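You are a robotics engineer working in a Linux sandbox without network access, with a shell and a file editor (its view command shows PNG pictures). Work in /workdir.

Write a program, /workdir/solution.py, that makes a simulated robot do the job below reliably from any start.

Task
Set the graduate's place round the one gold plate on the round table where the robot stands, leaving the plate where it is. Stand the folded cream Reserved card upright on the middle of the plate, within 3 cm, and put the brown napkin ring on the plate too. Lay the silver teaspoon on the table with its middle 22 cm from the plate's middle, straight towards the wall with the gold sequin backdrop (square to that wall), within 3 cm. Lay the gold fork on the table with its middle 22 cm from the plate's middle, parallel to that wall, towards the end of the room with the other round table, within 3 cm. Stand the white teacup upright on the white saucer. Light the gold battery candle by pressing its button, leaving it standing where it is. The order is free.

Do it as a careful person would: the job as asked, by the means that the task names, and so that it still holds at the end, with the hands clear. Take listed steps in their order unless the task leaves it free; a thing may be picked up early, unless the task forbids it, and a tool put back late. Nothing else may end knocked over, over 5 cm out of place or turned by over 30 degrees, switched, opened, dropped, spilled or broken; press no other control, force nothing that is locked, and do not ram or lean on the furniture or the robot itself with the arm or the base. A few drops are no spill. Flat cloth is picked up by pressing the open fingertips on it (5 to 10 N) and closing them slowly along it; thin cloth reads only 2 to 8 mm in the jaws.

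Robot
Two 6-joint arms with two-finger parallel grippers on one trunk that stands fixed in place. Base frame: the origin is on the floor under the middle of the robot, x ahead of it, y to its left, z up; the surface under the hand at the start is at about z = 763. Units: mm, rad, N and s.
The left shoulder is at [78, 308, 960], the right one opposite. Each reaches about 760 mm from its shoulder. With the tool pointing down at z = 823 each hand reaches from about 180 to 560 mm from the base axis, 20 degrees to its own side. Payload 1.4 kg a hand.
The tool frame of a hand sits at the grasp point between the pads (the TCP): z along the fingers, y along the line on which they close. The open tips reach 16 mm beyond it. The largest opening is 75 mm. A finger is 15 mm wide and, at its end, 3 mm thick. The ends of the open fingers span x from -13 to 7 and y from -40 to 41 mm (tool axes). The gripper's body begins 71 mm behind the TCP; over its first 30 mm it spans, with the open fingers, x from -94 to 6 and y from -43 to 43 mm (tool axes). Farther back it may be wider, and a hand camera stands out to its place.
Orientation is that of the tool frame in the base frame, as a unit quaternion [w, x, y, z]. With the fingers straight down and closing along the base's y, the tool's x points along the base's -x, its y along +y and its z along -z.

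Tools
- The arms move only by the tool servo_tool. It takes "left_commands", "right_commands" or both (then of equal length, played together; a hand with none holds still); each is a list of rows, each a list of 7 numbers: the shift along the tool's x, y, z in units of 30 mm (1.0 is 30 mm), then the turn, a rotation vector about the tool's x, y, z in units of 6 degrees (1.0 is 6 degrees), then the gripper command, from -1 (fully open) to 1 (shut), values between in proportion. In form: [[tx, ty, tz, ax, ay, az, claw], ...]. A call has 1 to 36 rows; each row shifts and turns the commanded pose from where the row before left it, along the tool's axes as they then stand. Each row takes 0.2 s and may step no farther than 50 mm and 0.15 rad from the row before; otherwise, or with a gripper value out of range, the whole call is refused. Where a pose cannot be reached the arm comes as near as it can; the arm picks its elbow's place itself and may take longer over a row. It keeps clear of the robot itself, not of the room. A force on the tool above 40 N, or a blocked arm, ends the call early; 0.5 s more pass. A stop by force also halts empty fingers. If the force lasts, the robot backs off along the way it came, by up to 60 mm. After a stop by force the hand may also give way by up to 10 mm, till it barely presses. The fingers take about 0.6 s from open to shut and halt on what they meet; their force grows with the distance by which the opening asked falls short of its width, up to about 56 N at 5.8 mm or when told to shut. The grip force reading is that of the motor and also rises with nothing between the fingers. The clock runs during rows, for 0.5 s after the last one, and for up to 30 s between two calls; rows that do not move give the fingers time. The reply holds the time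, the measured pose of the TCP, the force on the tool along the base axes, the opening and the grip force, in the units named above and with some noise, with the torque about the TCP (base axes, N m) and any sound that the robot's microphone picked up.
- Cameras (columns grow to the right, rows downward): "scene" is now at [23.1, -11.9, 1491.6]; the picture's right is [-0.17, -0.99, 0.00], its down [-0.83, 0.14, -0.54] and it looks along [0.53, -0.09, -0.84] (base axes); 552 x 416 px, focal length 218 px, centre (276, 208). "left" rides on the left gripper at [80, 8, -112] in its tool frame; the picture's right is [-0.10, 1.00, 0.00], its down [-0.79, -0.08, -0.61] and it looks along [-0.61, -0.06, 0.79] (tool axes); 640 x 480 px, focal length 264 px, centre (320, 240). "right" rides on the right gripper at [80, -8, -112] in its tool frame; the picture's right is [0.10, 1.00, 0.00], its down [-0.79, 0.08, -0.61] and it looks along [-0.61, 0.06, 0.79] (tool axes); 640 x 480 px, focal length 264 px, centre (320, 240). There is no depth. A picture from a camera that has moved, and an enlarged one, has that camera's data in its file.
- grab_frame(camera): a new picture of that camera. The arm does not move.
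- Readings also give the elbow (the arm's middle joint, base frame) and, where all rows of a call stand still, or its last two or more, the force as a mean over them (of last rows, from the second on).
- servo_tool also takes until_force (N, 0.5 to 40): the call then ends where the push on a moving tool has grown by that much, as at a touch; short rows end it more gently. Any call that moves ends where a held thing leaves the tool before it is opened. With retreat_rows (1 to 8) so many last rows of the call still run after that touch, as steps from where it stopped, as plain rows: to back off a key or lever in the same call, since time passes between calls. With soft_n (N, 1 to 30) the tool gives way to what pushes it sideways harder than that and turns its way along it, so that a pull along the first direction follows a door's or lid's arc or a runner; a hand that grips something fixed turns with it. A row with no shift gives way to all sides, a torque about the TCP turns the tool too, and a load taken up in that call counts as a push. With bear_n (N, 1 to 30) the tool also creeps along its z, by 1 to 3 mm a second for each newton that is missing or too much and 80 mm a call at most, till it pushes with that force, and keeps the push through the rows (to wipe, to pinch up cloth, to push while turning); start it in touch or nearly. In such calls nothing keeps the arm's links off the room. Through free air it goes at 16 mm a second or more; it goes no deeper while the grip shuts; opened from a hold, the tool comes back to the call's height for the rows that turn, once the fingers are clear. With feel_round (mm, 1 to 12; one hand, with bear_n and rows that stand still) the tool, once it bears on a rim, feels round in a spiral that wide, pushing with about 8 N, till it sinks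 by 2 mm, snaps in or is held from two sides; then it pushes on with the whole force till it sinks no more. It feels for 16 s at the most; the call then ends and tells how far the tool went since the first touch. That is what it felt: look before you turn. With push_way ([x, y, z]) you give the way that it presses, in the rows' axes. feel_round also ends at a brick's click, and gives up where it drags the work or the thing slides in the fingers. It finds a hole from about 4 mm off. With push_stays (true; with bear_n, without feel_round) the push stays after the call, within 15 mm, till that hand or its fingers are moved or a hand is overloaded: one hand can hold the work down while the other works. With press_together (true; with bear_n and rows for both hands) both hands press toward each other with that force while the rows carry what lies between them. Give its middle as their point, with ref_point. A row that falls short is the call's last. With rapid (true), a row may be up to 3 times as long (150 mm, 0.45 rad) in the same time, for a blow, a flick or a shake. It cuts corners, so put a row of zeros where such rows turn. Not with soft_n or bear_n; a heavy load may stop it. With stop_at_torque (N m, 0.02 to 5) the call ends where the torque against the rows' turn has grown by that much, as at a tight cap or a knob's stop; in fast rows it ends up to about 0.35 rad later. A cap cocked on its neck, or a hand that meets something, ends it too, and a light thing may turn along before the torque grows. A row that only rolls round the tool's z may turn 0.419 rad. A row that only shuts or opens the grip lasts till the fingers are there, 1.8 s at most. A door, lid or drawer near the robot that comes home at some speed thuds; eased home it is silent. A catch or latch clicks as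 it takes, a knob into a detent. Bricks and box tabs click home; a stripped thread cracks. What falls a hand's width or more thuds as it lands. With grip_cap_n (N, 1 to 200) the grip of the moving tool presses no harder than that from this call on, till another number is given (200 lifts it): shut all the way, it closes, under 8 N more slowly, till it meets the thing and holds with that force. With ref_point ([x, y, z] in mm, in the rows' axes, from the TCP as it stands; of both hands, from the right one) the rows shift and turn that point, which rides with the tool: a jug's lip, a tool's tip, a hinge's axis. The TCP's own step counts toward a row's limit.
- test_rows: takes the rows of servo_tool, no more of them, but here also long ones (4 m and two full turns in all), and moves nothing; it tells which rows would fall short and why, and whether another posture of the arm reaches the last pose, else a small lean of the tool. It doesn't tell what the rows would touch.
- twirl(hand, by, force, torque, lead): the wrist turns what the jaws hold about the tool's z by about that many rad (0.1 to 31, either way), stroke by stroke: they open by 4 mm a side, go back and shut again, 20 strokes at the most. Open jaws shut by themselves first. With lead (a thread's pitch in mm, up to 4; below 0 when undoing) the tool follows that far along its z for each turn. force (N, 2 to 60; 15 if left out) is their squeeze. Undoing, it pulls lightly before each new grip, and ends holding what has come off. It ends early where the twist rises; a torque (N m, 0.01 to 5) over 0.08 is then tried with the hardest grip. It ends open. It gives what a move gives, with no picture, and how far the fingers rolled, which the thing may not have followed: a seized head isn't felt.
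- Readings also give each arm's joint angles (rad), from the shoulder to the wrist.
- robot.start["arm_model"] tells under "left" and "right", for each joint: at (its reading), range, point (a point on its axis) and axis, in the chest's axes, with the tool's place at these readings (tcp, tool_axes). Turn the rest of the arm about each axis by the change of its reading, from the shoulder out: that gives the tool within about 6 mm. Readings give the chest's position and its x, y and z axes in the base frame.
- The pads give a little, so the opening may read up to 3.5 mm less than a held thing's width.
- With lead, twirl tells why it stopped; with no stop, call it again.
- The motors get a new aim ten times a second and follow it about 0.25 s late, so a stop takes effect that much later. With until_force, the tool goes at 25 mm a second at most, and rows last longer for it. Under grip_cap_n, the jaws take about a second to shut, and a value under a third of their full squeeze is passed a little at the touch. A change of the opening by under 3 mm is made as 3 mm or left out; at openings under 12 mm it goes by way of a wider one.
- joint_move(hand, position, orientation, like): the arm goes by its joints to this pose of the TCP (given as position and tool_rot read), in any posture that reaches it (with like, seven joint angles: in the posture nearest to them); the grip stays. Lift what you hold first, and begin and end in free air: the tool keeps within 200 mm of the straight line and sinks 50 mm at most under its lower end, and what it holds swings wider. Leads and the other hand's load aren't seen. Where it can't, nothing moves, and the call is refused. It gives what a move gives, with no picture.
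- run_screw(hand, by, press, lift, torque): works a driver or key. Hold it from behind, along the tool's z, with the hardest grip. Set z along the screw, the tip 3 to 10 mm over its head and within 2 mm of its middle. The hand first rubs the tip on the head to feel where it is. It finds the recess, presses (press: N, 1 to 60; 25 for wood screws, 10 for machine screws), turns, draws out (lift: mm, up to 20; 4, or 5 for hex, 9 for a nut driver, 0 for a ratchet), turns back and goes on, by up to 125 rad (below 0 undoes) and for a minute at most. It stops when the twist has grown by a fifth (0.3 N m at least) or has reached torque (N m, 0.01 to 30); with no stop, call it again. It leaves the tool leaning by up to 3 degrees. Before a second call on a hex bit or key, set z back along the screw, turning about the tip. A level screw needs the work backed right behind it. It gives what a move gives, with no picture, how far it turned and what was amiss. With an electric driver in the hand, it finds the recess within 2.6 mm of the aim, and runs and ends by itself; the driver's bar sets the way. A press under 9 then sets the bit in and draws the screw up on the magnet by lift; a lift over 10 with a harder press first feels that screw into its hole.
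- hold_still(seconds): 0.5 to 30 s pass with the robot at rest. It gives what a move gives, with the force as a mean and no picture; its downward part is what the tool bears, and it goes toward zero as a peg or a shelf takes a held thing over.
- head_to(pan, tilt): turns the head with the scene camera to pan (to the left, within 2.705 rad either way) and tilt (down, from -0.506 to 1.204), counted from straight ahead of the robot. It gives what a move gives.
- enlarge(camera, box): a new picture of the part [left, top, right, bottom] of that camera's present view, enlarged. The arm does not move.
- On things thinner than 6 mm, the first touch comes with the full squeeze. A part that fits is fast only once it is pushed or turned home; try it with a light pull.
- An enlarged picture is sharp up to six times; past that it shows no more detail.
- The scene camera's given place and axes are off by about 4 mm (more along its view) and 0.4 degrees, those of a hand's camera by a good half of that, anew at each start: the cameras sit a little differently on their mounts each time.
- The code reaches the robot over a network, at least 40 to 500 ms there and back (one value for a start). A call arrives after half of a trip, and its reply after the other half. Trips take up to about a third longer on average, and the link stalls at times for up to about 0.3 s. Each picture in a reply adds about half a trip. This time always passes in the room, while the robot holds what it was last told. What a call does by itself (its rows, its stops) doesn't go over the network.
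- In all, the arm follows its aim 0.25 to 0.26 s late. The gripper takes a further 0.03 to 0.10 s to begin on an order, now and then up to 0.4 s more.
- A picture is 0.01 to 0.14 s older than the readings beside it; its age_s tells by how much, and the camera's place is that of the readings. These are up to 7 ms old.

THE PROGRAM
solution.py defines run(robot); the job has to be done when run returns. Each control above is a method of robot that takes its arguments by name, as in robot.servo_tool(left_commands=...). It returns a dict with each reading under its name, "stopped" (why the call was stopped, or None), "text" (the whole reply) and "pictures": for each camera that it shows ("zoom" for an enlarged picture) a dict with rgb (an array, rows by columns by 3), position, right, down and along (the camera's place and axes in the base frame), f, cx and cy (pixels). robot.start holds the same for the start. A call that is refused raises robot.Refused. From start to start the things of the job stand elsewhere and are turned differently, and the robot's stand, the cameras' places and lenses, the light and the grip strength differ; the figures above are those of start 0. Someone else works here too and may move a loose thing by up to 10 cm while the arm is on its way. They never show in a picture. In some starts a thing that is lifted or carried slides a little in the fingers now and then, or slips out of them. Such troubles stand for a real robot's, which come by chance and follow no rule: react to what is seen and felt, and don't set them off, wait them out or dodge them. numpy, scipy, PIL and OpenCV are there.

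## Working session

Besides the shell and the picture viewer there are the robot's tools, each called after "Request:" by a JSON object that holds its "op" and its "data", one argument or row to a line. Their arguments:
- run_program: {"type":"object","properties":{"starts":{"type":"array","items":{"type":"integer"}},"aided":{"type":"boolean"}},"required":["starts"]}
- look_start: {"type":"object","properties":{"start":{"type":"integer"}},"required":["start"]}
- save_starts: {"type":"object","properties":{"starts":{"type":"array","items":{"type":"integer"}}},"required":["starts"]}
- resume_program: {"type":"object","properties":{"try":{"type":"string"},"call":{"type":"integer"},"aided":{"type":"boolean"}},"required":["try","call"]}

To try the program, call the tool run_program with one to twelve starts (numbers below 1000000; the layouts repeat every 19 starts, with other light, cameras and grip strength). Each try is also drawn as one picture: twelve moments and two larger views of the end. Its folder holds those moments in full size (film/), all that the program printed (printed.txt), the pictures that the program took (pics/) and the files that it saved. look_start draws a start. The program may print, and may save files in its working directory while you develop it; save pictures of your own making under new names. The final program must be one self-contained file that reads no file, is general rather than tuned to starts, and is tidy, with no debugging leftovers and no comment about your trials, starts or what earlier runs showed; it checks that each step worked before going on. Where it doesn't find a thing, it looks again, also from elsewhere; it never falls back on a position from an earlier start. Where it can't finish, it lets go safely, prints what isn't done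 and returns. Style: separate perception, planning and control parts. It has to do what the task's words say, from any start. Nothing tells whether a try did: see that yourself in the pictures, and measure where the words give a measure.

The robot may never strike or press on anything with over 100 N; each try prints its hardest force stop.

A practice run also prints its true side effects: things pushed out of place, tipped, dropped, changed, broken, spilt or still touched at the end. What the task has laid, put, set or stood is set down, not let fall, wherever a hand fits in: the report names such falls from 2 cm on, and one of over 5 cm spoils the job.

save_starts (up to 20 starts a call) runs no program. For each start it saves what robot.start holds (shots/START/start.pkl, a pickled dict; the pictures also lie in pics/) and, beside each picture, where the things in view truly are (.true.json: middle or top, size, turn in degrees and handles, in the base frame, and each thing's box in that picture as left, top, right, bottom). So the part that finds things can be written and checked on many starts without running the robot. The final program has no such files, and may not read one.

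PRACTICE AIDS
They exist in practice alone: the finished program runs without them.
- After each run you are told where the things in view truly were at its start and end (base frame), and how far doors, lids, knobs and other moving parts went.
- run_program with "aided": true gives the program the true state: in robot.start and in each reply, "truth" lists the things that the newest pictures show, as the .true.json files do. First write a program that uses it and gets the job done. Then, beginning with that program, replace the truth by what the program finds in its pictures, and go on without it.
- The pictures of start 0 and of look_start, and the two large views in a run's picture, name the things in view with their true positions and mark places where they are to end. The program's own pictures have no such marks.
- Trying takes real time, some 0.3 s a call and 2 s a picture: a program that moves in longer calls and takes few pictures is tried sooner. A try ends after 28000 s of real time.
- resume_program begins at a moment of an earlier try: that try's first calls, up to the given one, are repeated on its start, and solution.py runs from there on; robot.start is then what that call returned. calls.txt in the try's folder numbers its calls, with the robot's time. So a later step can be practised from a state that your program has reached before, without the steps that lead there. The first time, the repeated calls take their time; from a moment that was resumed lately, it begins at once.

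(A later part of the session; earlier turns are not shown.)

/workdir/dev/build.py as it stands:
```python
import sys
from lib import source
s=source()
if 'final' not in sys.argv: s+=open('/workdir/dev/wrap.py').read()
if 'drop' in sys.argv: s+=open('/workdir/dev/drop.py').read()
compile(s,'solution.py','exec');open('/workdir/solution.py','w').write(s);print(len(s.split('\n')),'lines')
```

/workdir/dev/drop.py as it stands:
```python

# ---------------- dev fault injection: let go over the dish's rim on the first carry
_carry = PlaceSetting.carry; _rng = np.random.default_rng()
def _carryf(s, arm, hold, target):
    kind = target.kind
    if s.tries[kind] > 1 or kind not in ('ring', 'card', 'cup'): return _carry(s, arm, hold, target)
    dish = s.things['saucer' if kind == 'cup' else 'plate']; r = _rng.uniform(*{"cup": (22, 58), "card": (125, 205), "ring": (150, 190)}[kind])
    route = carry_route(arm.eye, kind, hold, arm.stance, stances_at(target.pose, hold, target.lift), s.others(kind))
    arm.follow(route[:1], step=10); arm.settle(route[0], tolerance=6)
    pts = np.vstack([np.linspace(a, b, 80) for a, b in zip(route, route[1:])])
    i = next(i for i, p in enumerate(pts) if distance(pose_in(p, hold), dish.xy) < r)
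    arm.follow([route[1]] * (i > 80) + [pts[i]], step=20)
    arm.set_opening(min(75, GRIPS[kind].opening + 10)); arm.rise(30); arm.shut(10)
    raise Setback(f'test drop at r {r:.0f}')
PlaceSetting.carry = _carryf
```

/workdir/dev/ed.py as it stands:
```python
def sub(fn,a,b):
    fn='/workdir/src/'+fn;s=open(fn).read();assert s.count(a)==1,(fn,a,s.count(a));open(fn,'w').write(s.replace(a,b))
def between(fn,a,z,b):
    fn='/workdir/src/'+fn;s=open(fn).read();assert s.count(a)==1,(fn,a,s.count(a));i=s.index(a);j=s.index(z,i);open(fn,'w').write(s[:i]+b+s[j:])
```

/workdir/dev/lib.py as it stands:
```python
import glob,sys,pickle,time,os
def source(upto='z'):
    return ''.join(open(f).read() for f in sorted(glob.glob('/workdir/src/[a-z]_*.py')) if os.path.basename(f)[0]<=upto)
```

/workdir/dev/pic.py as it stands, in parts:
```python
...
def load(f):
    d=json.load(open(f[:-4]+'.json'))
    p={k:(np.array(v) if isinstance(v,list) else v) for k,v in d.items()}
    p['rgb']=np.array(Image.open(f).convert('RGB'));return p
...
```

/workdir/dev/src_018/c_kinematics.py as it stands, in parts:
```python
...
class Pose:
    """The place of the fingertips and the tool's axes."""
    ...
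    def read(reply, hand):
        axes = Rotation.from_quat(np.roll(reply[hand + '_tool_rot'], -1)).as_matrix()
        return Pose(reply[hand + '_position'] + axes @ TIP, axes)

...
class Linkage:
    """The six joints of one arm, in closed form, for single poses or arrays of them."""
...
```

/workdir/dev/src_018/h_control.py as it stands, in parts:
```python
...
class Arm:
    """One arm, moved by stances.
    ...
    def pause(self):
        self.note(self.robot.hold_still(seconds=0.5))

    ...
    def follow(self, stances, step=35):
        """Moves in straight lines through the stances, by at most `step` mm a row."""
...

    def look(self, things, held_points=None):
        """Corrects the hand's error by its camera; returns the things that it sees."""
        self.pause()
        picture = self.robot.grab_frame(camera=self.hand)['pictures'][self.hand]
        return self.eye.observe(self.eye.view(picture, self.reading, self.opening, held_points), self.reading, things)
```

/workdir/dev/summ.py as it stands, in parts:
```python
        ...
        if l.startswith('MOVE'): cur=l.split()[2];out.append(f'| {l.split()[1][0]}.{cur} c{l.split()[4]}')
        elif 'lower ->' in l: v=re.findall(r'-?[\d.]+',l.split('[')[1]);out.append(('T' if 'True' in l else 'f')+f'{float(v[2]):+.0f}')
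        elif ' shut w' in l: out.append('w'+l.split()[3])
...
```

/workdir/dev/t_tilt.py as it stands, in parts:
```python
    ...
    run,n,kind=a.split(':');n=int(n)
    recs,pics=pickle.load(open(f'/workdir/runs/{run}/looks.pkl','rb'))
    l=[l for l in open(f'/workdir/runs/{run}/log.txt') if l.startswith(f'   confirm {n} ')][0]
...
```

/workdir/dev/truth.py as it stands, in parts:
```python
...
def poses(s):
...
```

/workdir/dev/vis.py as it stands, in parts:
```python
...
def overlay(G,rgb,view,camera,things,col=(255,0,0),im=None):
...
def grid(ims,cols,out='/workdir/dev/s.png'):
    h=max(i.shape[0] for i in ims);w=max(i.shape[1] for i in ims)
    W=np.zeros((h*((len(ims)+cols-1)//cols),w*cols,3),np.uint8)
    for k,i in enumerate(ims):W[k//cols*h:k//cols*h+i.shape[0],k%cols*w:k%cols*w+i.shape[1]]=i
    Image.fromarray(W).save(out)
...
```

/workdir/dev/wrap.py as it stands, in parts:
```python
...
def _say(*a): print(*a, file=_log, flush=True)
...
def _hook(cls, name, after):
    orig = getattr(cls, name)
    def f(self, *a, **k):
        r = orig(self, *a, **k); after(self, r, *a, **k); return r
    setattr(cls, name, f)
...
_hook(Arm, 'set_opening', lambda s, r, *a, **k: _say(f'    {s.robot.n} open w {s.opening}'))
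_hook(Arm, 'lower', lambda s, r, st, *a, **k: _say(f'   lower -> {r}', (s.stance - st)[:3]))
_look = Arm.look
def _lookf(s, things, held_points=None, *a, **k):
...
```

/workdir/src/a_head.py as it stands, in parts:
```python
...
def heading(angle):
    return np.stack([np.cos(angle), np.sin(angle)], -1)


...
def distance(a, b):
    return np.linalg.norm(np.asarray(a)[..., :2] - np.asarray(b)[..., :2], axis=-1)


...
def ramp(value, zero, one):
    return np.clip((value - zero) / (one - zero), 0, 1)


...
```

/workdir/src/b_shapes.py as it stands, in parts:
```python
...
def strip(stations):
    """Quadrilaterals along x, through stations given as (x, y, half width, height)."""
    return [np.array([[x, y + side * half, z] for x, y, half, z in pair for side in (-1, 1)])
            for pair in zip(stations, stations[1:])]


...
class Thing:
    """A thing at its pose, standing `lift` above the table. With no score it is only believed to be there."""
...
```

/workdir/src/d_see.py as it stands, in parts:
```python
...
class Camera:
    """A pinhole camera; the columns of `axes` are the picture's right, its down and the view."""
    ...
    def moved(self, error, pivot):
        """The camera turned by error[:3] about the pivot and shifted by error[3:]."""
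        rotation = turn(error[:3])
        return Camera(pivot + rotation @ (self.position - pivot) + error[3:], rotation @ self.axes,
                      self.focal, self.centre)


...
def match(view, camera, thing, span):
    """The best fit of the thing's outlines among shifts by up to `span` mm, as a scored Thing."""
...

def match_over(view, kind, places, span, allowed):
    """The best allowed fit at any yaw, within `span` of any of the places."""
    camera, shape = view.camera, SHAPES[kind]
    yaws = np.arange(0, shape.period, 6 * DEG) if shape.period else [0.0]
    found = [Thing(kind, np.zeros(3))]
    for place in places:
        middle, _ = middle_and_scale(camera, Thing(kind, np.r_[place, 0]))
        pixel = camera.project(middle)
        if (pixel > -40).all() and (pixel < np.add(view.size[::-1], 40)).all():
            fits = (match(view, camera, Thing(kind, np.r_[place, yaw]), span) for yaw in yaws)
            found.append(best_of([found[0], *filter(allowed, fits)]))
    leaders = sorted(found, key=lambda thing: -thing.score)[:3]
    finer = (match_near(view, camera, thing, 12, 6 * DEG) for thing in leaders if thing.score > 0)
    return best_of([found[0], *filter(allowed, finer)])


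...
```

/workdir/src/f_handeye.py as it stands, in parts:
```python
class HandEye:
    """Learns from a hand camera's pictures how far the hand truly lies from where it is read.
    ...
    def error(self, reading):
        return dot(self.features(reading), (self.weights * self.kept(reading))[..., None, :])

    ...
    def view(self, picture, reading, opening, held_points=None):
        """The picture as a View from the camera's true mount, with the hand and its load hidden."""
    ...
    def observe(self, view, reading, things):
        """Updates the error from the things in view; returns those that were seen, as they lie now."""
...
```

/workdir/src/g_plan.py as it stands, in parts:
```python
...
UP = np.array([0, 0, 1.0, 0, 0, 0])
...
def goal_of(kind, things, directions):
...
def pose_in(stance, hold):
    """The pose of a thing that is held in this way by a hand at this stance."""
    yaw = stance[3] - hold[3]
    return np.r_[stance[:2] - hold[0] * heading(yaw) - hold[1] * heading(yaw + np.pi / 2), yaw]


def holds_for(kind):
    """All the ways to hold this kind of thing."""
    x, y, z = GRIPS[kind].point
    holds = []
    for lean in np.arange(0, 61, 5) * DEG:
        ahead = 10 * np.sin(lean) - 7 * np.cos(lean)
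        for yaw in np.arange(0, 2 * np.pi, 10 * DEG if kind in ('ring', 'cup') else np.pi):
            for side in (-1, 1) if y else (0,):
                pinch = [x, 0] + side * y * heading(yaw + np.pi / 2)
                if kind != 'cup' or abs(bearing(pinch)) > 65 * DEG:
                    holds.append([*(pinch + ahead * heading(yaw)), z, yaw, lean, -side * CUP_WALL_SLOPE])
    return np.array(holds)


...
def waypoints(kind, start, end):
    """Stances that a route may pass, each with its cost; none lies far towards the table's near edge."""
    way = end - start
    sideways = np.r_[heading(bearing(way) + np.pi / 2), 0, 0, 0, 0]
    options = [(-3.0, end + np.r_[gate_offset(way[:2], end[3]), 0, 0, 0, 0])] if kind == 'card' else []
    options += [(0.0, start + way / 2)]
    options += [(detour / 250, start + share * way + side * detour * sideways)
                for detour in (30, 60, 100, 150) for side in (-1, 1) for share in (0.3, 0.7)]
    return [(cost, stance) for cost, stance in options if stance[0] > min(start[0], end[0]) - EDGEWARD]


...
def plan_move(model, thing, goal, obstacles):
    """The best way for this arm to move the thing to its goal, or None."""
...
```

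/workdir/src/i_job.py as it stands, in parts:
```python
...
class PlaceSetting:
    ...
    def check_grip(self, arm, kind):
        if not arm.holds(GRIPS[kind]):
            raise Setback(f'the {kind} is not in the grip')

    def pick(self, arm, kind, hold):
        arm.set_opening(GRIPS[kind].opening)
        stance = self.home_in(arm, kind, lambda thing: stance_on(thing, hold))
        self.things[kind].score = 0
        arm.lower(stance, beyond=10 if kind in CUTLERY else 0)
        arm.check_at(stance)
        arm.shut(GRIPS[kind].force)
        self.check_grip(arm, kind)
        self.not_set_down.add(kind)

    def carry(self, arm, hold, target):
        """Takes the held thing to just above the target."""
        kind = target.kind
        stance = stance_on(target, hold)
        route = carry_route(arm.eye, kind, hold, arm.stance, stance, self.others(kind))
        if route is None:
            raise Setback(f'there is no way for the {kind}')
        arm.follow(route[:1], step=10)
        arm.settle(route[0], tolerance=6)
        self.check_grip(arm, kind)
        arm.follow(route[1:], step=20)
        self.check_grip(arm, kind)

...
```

View /workdir/dev/s.png

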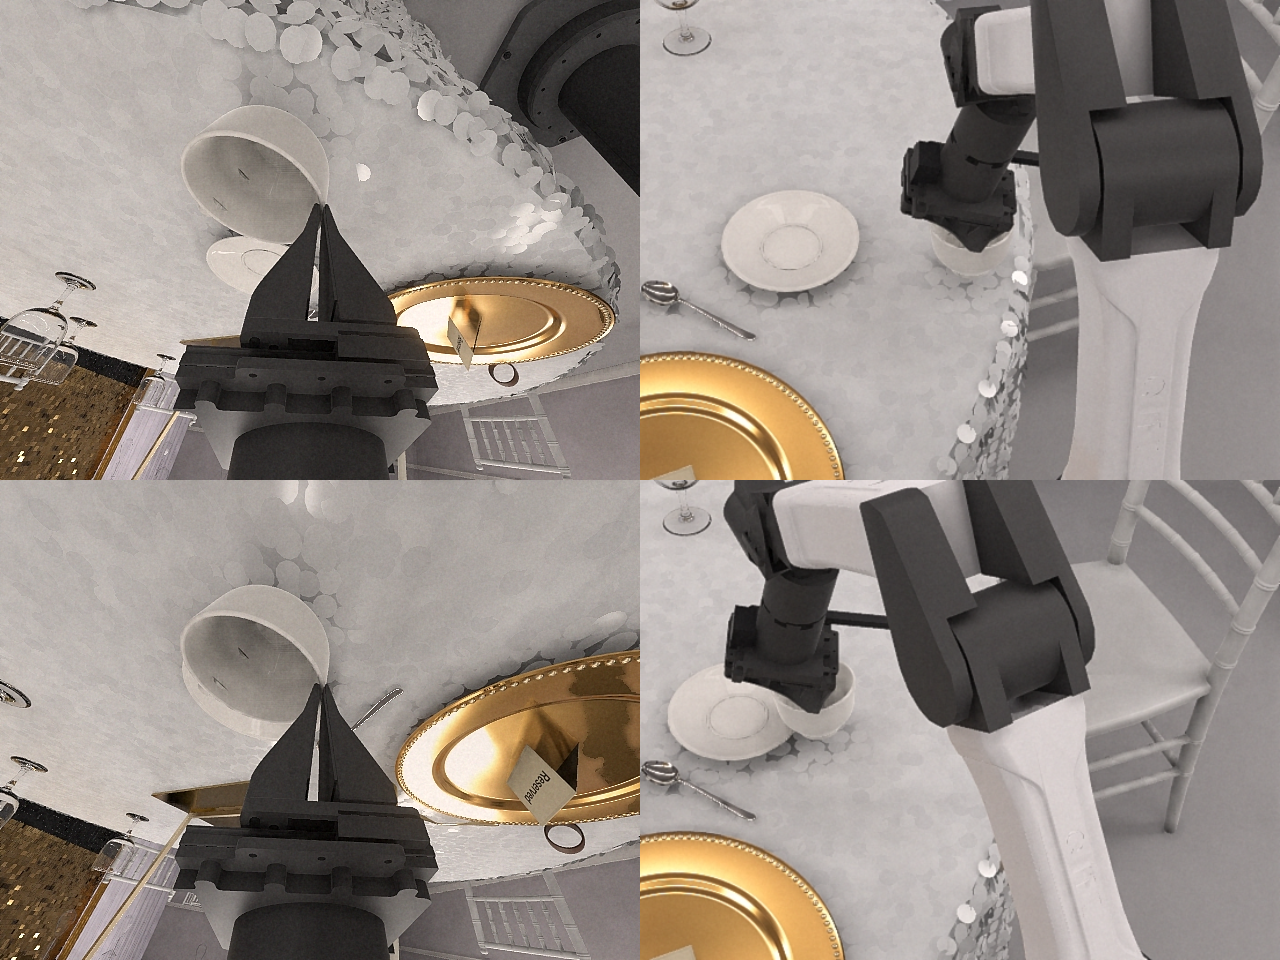

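```bash
cd /workdir/dev; python3 - <<'E'
from t_tilt import *
for d in sorted(glob.glob('/workdir/runs/01[26789]_start*')):
    run=d.split('/')[-1];prev=None;gripped=False;sb=[]
    for l in open(d+'/log.txt'):
        if l.startswith('MOVE'): kind=l.split()[2];gripped=False;sb=[]
        elif ' shut w' in l: gripped=True
        elif l.startswith('SETBACK'): sb.append(l[8:40].strip())
        elif l.startswith('SURVEY'):
            cur={k:(np.array(v.split(),float),float(s)) for k,v,s in re.findall(r'(\w+)\[([^\]]*)\](\d\.\d\d)',l)}
            if prev:
                for k in cur:
                    if k in prev and cur[k][1] and prev[k][1] and distance(cur[k][0],prev[k][0])>14 and not(gripped and k==kind):
                        a,b=prev[k][0],cur[k][0];ft=(60,300) if a[1]>-50 else (60,-300)
                        print(run,k,a[:2],'d',(b-a),'reach %.0f -> %.0f'%(distance(a,ft),distance(b,ft)),sb)
            prev=cur;gripped=False;kind=None
E
cat > /workdir/solution.py <<'E'
def run(robot):
    r=robot.hold_still(seconds=0.5);print(r['left_position'],r['left_grip_width'])
    robot.grab_frame(camera='left')
    robot.enlarge(camera='left',box=[220,130,420,280])
E
```

```text
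012_start27 fork [449. 233.] d [-27. -73. 356.] reach 395 -> 388 ['the fork is not where it was']
012_start30 fork [588. 315.] d [ -3. -70. 168.] reach 528 -> 528 ['the fork is not where it was']
012_start35 card [556.  90.] d [96.  9.  0.] reach 539 -> 625 ['the card is not where it was']
016_start43 fork [450. 222.] d [ 51. -53.  -1.] reach 398 -> 460 ['the fork is not where it was']
016_start45 ring [631. 184.] d [68. 18. -3.] reach 583 -> 646 ['the ring is not where it was']
016_start47 fork [409. 250.] d [  3. -62. 357.] reach 353 -> 369 ['the fork is not where it was']
016_start52 cup [ 482. -615.] d [ 82. -58.   0.] reach 527 -> 627 ['the cup is not where it was']
017_start59 card [524.  58.] d [ 64. -26.   0.] reach 523 -> 592 ['the card is not where it was']
018_start52 plate [ 438. -180.] d [ -7. -18.   0.] reach 397 -> 385 ['the right arm was stopped: stopp']
018_start53 cup [ 515. -565.] d [ 71. -55.   4.] reach 527 -> 616 ['the cup is not where it was']
019_start53 card [605.  99.] d [ -37.   80. -183.] reach 581 -> 522 ['the card is not where it was']
019_start54 card [460.  28.] d [ 17.  82. 180.] reach 484 -> 458 ['the card is not where it was']
019_start54 saucer [ 554. -422.] d [53. 34.  9.] reach 509 -> 554 ['test drop at r 25']
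```

Request:
{"op": "resume_program", "data": {
  "try": "019_start38",
  "call": 122
}}

```text
start 38: the program ran to its end; ended at 181 s after 3 calls; force stops 0; side effects: napkin ring is still touched; picture: runs/024_start38/film.png
truly, at the start (base frame, mm): table card middle [586.0, 103.0, 791.0], turned 0.0 degrees; charger top [431.0, -106.0, 767.0], turned -135.0 degrees; teaspoon middle [397.0, -424.0, 770.0], turned 0.0 degrees; front round table top [1025.0, -106.0, 763.0], turned -135.0 degrees; fork middle [478.0, 232.0, 771.0], turned 0.0 degrees; napkin ring middle [756.0, 261.0, 777.0], turned -44.0 degrees; teacup middle [495.0, -572.0, 794.0], turned 146.0 degrees; gold candle button middle [632.0, -99.0, 858.0], slid to -0.0 (shut 0.0, open 2.0); charger plate middle [431.0, -106.0, 772.0], turned -135.0 degrees; battery candle middle [651.0, -99.0, 825.0], turned -90.0 degrees; saucer middle [647.0, -384.0, 773.0], turned 137.0 degrees
truly, at the end (base frame, mm): table card middle [433.0, -104.0, 795.0], turned -111.0 degrees; charger top [431.0, -106.0, 767.0], turned -135.0 degrees; teaspoon middle [397.0, -424.0, 770.0], turned 0.0 degrees; fork middle [478.0, 232.0, 771.0], turned 0.0 degrees; napkin ring middle [756.0, 260.0, 777.0], turned -44.0 degrees; teacup middle [495.0, -572.0, 794.0], turned 146.0 degrees; saucer top [647.0, -384.0, 769.0], turned 137.0 degrees; goblet middle [1105.0, 327.0, 837.0], turned -135.0 degrees; battery candle middle [651.0, -99.0, 825.0], turned -90.0 degrees
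truly, parts that move: gold candle button slides from 0 (shut) to 2 (open) mm: -0 at the start, -0 to -0 on the way, -0 at the end
[748.5, 262.9, 782.9] 45.3
```

```bash
cd /workdir/runs; python3 - <<'E'
import cv2,glob,numpy as np
fs=sorted(glob.glob('/workdir/runs/024_start38/pics/*.png'));ims=[cv2.imread(f) for f in fs][-2:]
cv2.imwrite('/workdir/dev/s.png',np.hstack([cv2.resize(i,(640,480)) for i in ims]))
E
```

```text
(no output)
```

View /workdir/dev/s.png

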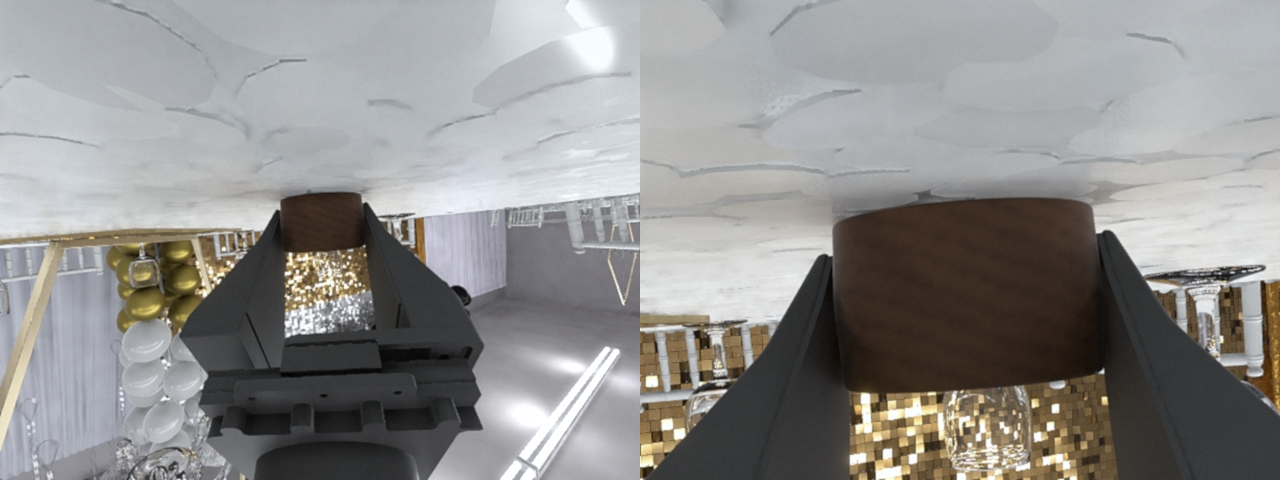

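```bash
cd /workdir/dev; cat > t_slid.py <<'E'
from t_tilt import *
import json
eye=HandEye(Linkage(-1));ims=[]
def test(name,p,r,hold,opening,show=False):
    reading=Pose(r['tip'],r['axes']);eye.mounts=[r['mount']]
    v=eye.view(p,reading,opening);true=reading.moved(r['e0']);cam=v.camera.moved(r['e0'],reading.tip);st=true.stance
    t=Thing('cup',pose_in(st,hold),st[2]-TABLE-hold[2]);m=match(v,cam,t,20)
    best=max((match(v,cam,replace(t,lift=t.lift-d),4).score,d) for d in range(-4,25,2))
    print(name,'lean %.0f'%(hold[4]/DEG),'off %.1f score %.2f'%(distance(m.xy,t.xy),m.score),'| sag %d %.2f'%best[::-1])
    if show: ims.append(vis.overlay(globals(),p['rgb'],v,cam,[t],(0,255,0)))
for d in sorted(glob.glob('/workdir/runs/01[679]_start*')):
    run=d.split('/')[-1];recs,pics=pickle.load(open(d+'/looks.pkl','rb'));R={r['n']:r for r in recs};kind=None
    for l in open(d+'/log.txt'):
        if l.startswith('MOVE'): kind=l.split()[2];hold=np.array(re.findall(r'\[([^\]]*)\]',l)[0].split(),float)*[1,1,1,DEG,DEG,DEG]
        elif l.startswith('   look') and kind=='cup':
            r=R[int(l.split()[1])]
            if r['held'] is not None:
                p=dict(pics[r['n']]);p['rgb']=cv2.imdecode(p['png'],1);test(run,p,r,hold,r['opening'],run in('019_start38','016_start42'))
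            elif run=='019_start54' and r['n']==272: keep=r,hold
r,hold=keep
for f in ('022_start54/pics/319_right','023_start54/pics/321_right'):
    j=json.load(open(f'/workdir/runs/{f}.json'));p=dict(j);p['rgb']=cv2.imread(f'/workdir/runs/{f}.png')[...,::-1].copy()
    if 'f' not in p: print(j);break
    c=Camera.of(p);recs,pics=pickle.load(open('/workdir/runs/019_start54/looks.pkl','rb'));c0=Camera.of(pics[272])
    Rr=c.axes@c0.axes.T;q=dict(r,axes=Rr@r['axes'],tip=c.position+Rr@(r['tip']-c0.position));test(f,p,q,hold,2.2,True)
vis.grid(ims,2)
E
python3 t_slid.py
```

```text
016_start42 lean 35 off 15.1 score 0.35 | sag 8 0.50
016_start43 lean 45 off 11.6 score 0.39 | sag 2 0.37
016_start44 lean 30 off 3.8 score 0.45 | sag -4 0.48
016_start45 lean 30 off 6.4 score 0.43 | sag 4 0.50
016_start46 lean 25 off 0.0 score 0.36 | sag 4 0.40
016_start47 lean 15 off 1.3 score 0.45 | sag 4 0.46
016_start48 lean 35 off 11.5 score 0.32 | sag 8 0.45
016_start49 lean 30 off 4.4 score 0.37 | sag 4 0.44
016_start50 lean 15 off 2.3 score 0.44 | sag 4 0.45
016_start51 lean 50 off 30.4 score 0.29 | sag -2 0.28
016_start52 lean 35 off 5.0 score 0.44 | sag 4 0.51
016_start53 lean 15 off 1.2 score 0.41 | sag 4 0.43
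017_start46 lean 25 off 1.9 score 0.46 | sag 2 0.47
017_start54 lean 15 off 3.4 score 0.43 | sag 4 0.43
017_start55 lean 15 off 2.1 score 0.42 | sag 4 0.43
017_start56 lean 25 off 1.9 score 0.42 | sag 2 0.43
017_start57 lean 25 off 5.5 score 0.34 | sag 2 0.36
017_start58 lean 15 off 7.5 score 0.33 | sag -4 0.35
017_start58 lean 15 off 1.8 score 0.37 | sag 0 0.37
017_start58 lean 15 off 1.9 score 0.41 | sag -2 0.42
017_start59 lean 20 off 0.6 score 0.45 | sag 4 0.46
017_start60 lean 15 off 3.6 score 0.45 | sag 0 0.45
017_start61 lean 35 off 13.3 score 0.28 | sag 8 0.42
017_start62 lean 45 off 4.0 score 0.40 | sag 0 0.40
017_start63 lean 30 off 6.1 score 0.48 | sag 2 0.49
017_start64 lean 30 off 5.6 score 0.39 | sag 2 0.43
019_start38 lean 25 off 20.1 score 0.27 | sag 14 0.41
019_start48 lean 40 off 2.7 score 0.27 | sag -2 0.32
019_start52 lean 35 off 6.8 score 0.20 | sag -4 0.24
019_start53 lean 15 off 6.2 score 0.27 | sag 2 0.27
019_start54 lean 15 off 2.7 score 0.42 | sag 6 0.44
022_start54/pics/319_right lean 15 off 16.9 score 0.29 | sag 12 0.33
023_start54/pics/321_right lean 15 off 17.2 score 0.32 | sag 14 0.35
```

View /workdir/dev/s.png

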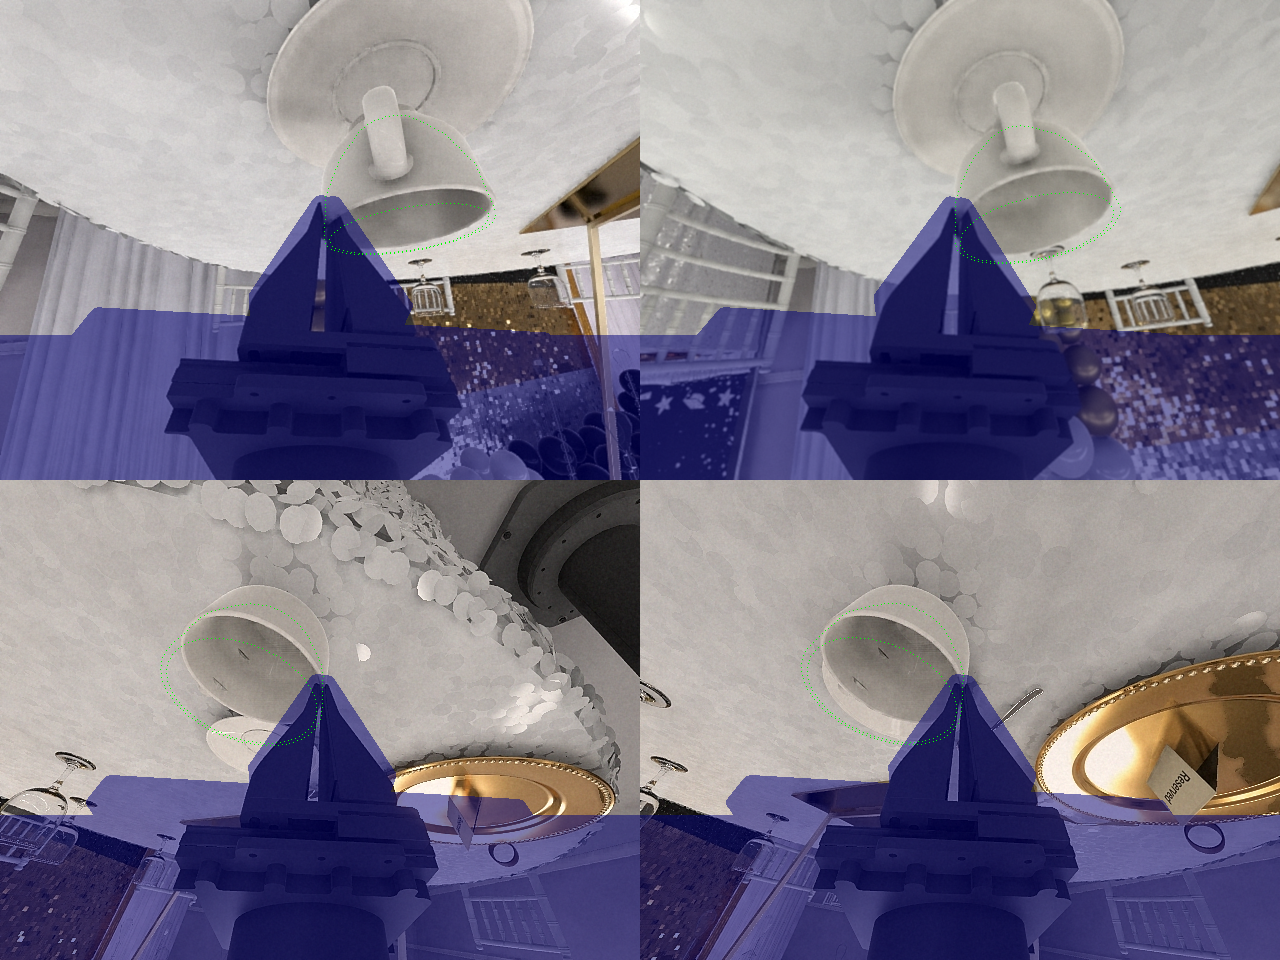

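```bash
cd /workdir/dev; cat > t_slid2.py <<'E'
from t_tilt import *
import collections
eye=HandEye(Linkage(-1));D=collections.defaultdict(list)
for d in sorted(glob.glob('/workdir/runs/01[679]_start*')):
    run=d.split('/')[-1];recs,pics=pickle.load(open(d+'/looks.pkl','rb'));R={r['n']:r for r in recs};kind=None;pend=None
    for l in open(d+'/log.txt'):
        if l.startswith('MOVE'): kind=l.split()[2];hold=np.array(re.findall(r'\[([^\]]*)\]',l)[0].split(),float)*[1,1,1,DEG,DEG,DEG];pend=None
        elif l.startswith('   look') and kind and kind!='cup':
            r=R[int(l.split()[1])]
            if r['held'] is not None:
                p=dict(pics[r['n']]);p['rgb']=cv2.imdecode(p['png'],1)
                reading=Pose(r['tip'],r['axes']);eye.mounts=[r['mount']]
                v=eye.view(p,reading,r['opening']);cam=v.camera.moved(r['e0'],reading.tip);st=reading.moved(r['e0']).stance
                t=Thing(kind,pose_in(st,hold),st[2]-TABLE-hold[2])
                pend=max((match(v,cam,replace(t,lift=t.lift-d),4).score,d) for d in range(0,21,2))
        elif 'lower ->' in l and pend:
            v=re.findall(r'-?[\d.]+',l.split('[')[1]);D[kind].append(f'{pend[1]}({pend[0]:.1f})/{float(v[2]):.0f}');pend=None
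for k,v in D.items():print(k,' '.join(v))
E
python3 t_slid2.py
```

```text
ring 0(0.5)/-2 0(0.5)/1 0(0.5)/-3 0(0.5)/0 6(0.6)/7 0(0.6)/-1 0(0.5)/0 0(0.5)/1 2(0.6)/-3 8(0.3)/-3 14(0.2)/-5 0(0.5)/-1 0(0.5)/-5 0(0.6)/3 0(0.2)/-5 0(0.2)/-5 0(0.6)/0 0(0.6)/-2 0(0.5)/0 0(0.5)/-3 0(0.6)/-1 0(0.6)/-0 0(0.5)/-3 0(0.6)/-3 4(0.4)/8 0(0.6)/-4 2(0.6)/-4 0(0.2)/4 0(0.5)/-3
card 0(0.7)/-1 0(0.7)/1 0(0.7)/-0 0(0.6)/-5 0(0.5)/-5 0(0.7)/0 0(0.6)/-3 0(0.7)/-2 6(0.3)/-1 0(0.7)/-2 0(0.5)/-4 0(0.6)/-2 0(0.7)/1 0(0.7)/-1 0(0.6)/-4 0(0.6)/-1 2(0.7)/0 0(0.7)/3 0(0.7)/-4 0(0.6)/-3 0(0.7)/1 0(0.6)/-3 2(0.7)/-4 0(0.3)/-5 0(0.2)/-5 0(0.4)/-2 0(0.7)/-0 0(0.6)/-2
fork 6(0.5)/-2 0(0.4)/1 6(0.4)/-1 6(0.5)/0 8(0.4)/-1 2(0.5)/1 4(0.5)/2 0(0.4)/0 2(0.4)/-2 0(0.4)/0 0(0.4)/1 0(0.5)/-0 4(0.4)/0 2(0.4)/1 4(0.4)/-0 6(0.4)/-1 2(0.5)/-1 4(0.4)/-2 6(0.4)/-1 4(0.4)/1 0(0.4)/1 0(0.4)/0 2(0.5)/-1 4(0.5)/0 0(0.4)/2 4(0.4)/-2 6(0.4)/2 4(0.4)/1 0(0.4)/0 0(0.5)/-0 6(0.4)/1
spoon 12(0.5)/-3 12(0.5)/-2 20(0.5)/-2 20(0.5)/-3 20(0.4)/-4 18(0.4)/-2 20(0.4)/-0 6(0.5)/-1 14(0.4)/-4 6(0.4)/-4 6(0.4)/-2 10(0.5)/-3 20(0.4)/-4 14(0.4)/-2 18(0.4)/-3 20(0.5)/8 8(0.5)/-3 18(0.5)/-0 14(0.4)/-3 18(0.5)/-2 8(0.4)/-2 20(0.5)/-2 20(0.5)/-2 18(0.5)/-3 20(0.5)/-2 8(0.4)/-3 18(0.5)/-2 20(0.4)/-3 20(0.4)/-3 10(0.5)/-2 10(0.4)/-3
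```

```bash
cd /workdir/dev; python3 - <<'E'
from ed import *
sub('d_see.py','def match_over(','''def sag_of(view, camera, thing):
    """How much lower than expected a held thing hangs."""
    return max(range(0, 21, 2), key=lambda sag: match(view, camera, replace(thing, lift=thing.lift - sag), 4).score)


def match_over(''')
between('h_control.py','    def look(self','\n\n\n' if False else '        return self.eye.observe(','''    def view(self, held_points=None):
        self.pause()
        picture = self.robot.grab_frame(camera=self.hand)['pictures'][self.hand]
        return self.eye.view(picture, self.reading, self.opening, held_points)

    def sag(self, kind, hold):
        """How far the held thing has slid down in the fingers."""
        view, stance = self.view(), self.stance
        camera = view.camera.moved(self.eye.error(self.reading), self.reading.tip)
        return sag_of(view, camera, Thing(kind, pose_in(stance, hold), stance[2] - hold[2] - TABLE))

    def look(self, things, held_points=None):
        """Corrects the hand's error by its camera; returns the things that it sees."""
        view = self.view(held_points)
''')
sub('h_control.py','self.eye.observe(self.eye.view(picture, self.reading, self.opening, held_points), self.reading, things)','self.eye.observe(view, self.reading, things)')
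sub('i_job.py','''        self.check_grip(arm, kind)
        arm.follow(route[1:], step=20)
''','''        self.check_grip(arm, kind)
        if kind not in CUTLERY:
            arm.follow(route[1:2], step=20)
            route += 1.4 * arm.sag(kind, hold) * UP
            self.check_grip(arm, kind)
        arm.follow(route[1:], step=20)
''')
sub('i_job.py','"""Takes the held thing to just above the target."""','"""Takes the held thing to just above the target; one that has slid is lifted higher to clear a dish\'s rim."""')
sub('g_plan.py','options += [(0.0, start + way / 2)]','options += [(0.0, start + 0.3 * way)]')
sub('g_plan.py','''        ahead = 10 * np.sin(lean) - 7 * np.cos(lean)
''','''        ahead = 10 * np.sin(lean) - 7 * np.cos(lean)
        height = z + 7 * ramp(lean, 55 * DEG, 60 * DEG) * (kind == 'ring')  # keeps the camera off the table
''')
sub('g_plan.py','ahead * heading(yaw)), z, yaw,','ahead * heading(yaw)), height, yaw,')
s=open('wrap.py').read()
s=s.replace("_look = Arm.look","_hook(Arm, 'sag', lambda s, r, *a: _say(f'   sag {s.robot.n} {r}'))\n_look = Arm.look");open('wrap.py','w').write(s)
s=open('summ.py').read()
s=s.replace("        elif ' shut w'","        elif l.startswith('   sag'): out.append('s'+l.split()[2])\n        elif ' shut w'");open('summ.py','w').write(s)
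E
python3 - <<'E'
from lib import *
exec(source('g'))
from truth import poses
k=HandEye(Linkage(1));P=poses(0);T={n:Thing(n,v) for n,v in P.items()};T['card']=Thing('card',np.r_[T['plate'].xy,70*DEG],4)
for x in range(750,800,5):
    T['ring']=Thing('ring',np.array([x,258.,0]));p=plan_move(k,T['ring'],goal_of('ring',T,None),[t for n,t in T.items() if n!='ring'])
    print(x,p and (round(p.cost,1),(p.hold*[1,1,1,57.3,57.3,1]).round()))
E
```

```text
750 (np.float64(3.2), array([  4.,  -1.,  11., 350.,  55.,   0.]))
755 (np.float64(3.6), array([ 4.,  0., 11.,  0., 55.,  0.]))
760 (np.float64(4.0), array([ 4.,  0., 11.,  0., 55.,  0.]))
765 (np.float64(4.7), array([ 4.,  0., 11.,  0., 55.,  0.]))
770 (np.float64(6.3), array([ 5.,  0., 18.,  0., 60.,  0.]))
775 (np.float64(6.7), array([ 5.,  0., 18.,  0., 60.,  0.]))
780 (np.float64(7.5), array([ 5.,  0., 18.,  0., 60.,  0.]))
785 None
790 None
795 None
```

```bash
cd /workdir/dev; python3 build.py
```

```text
1612 lines
```

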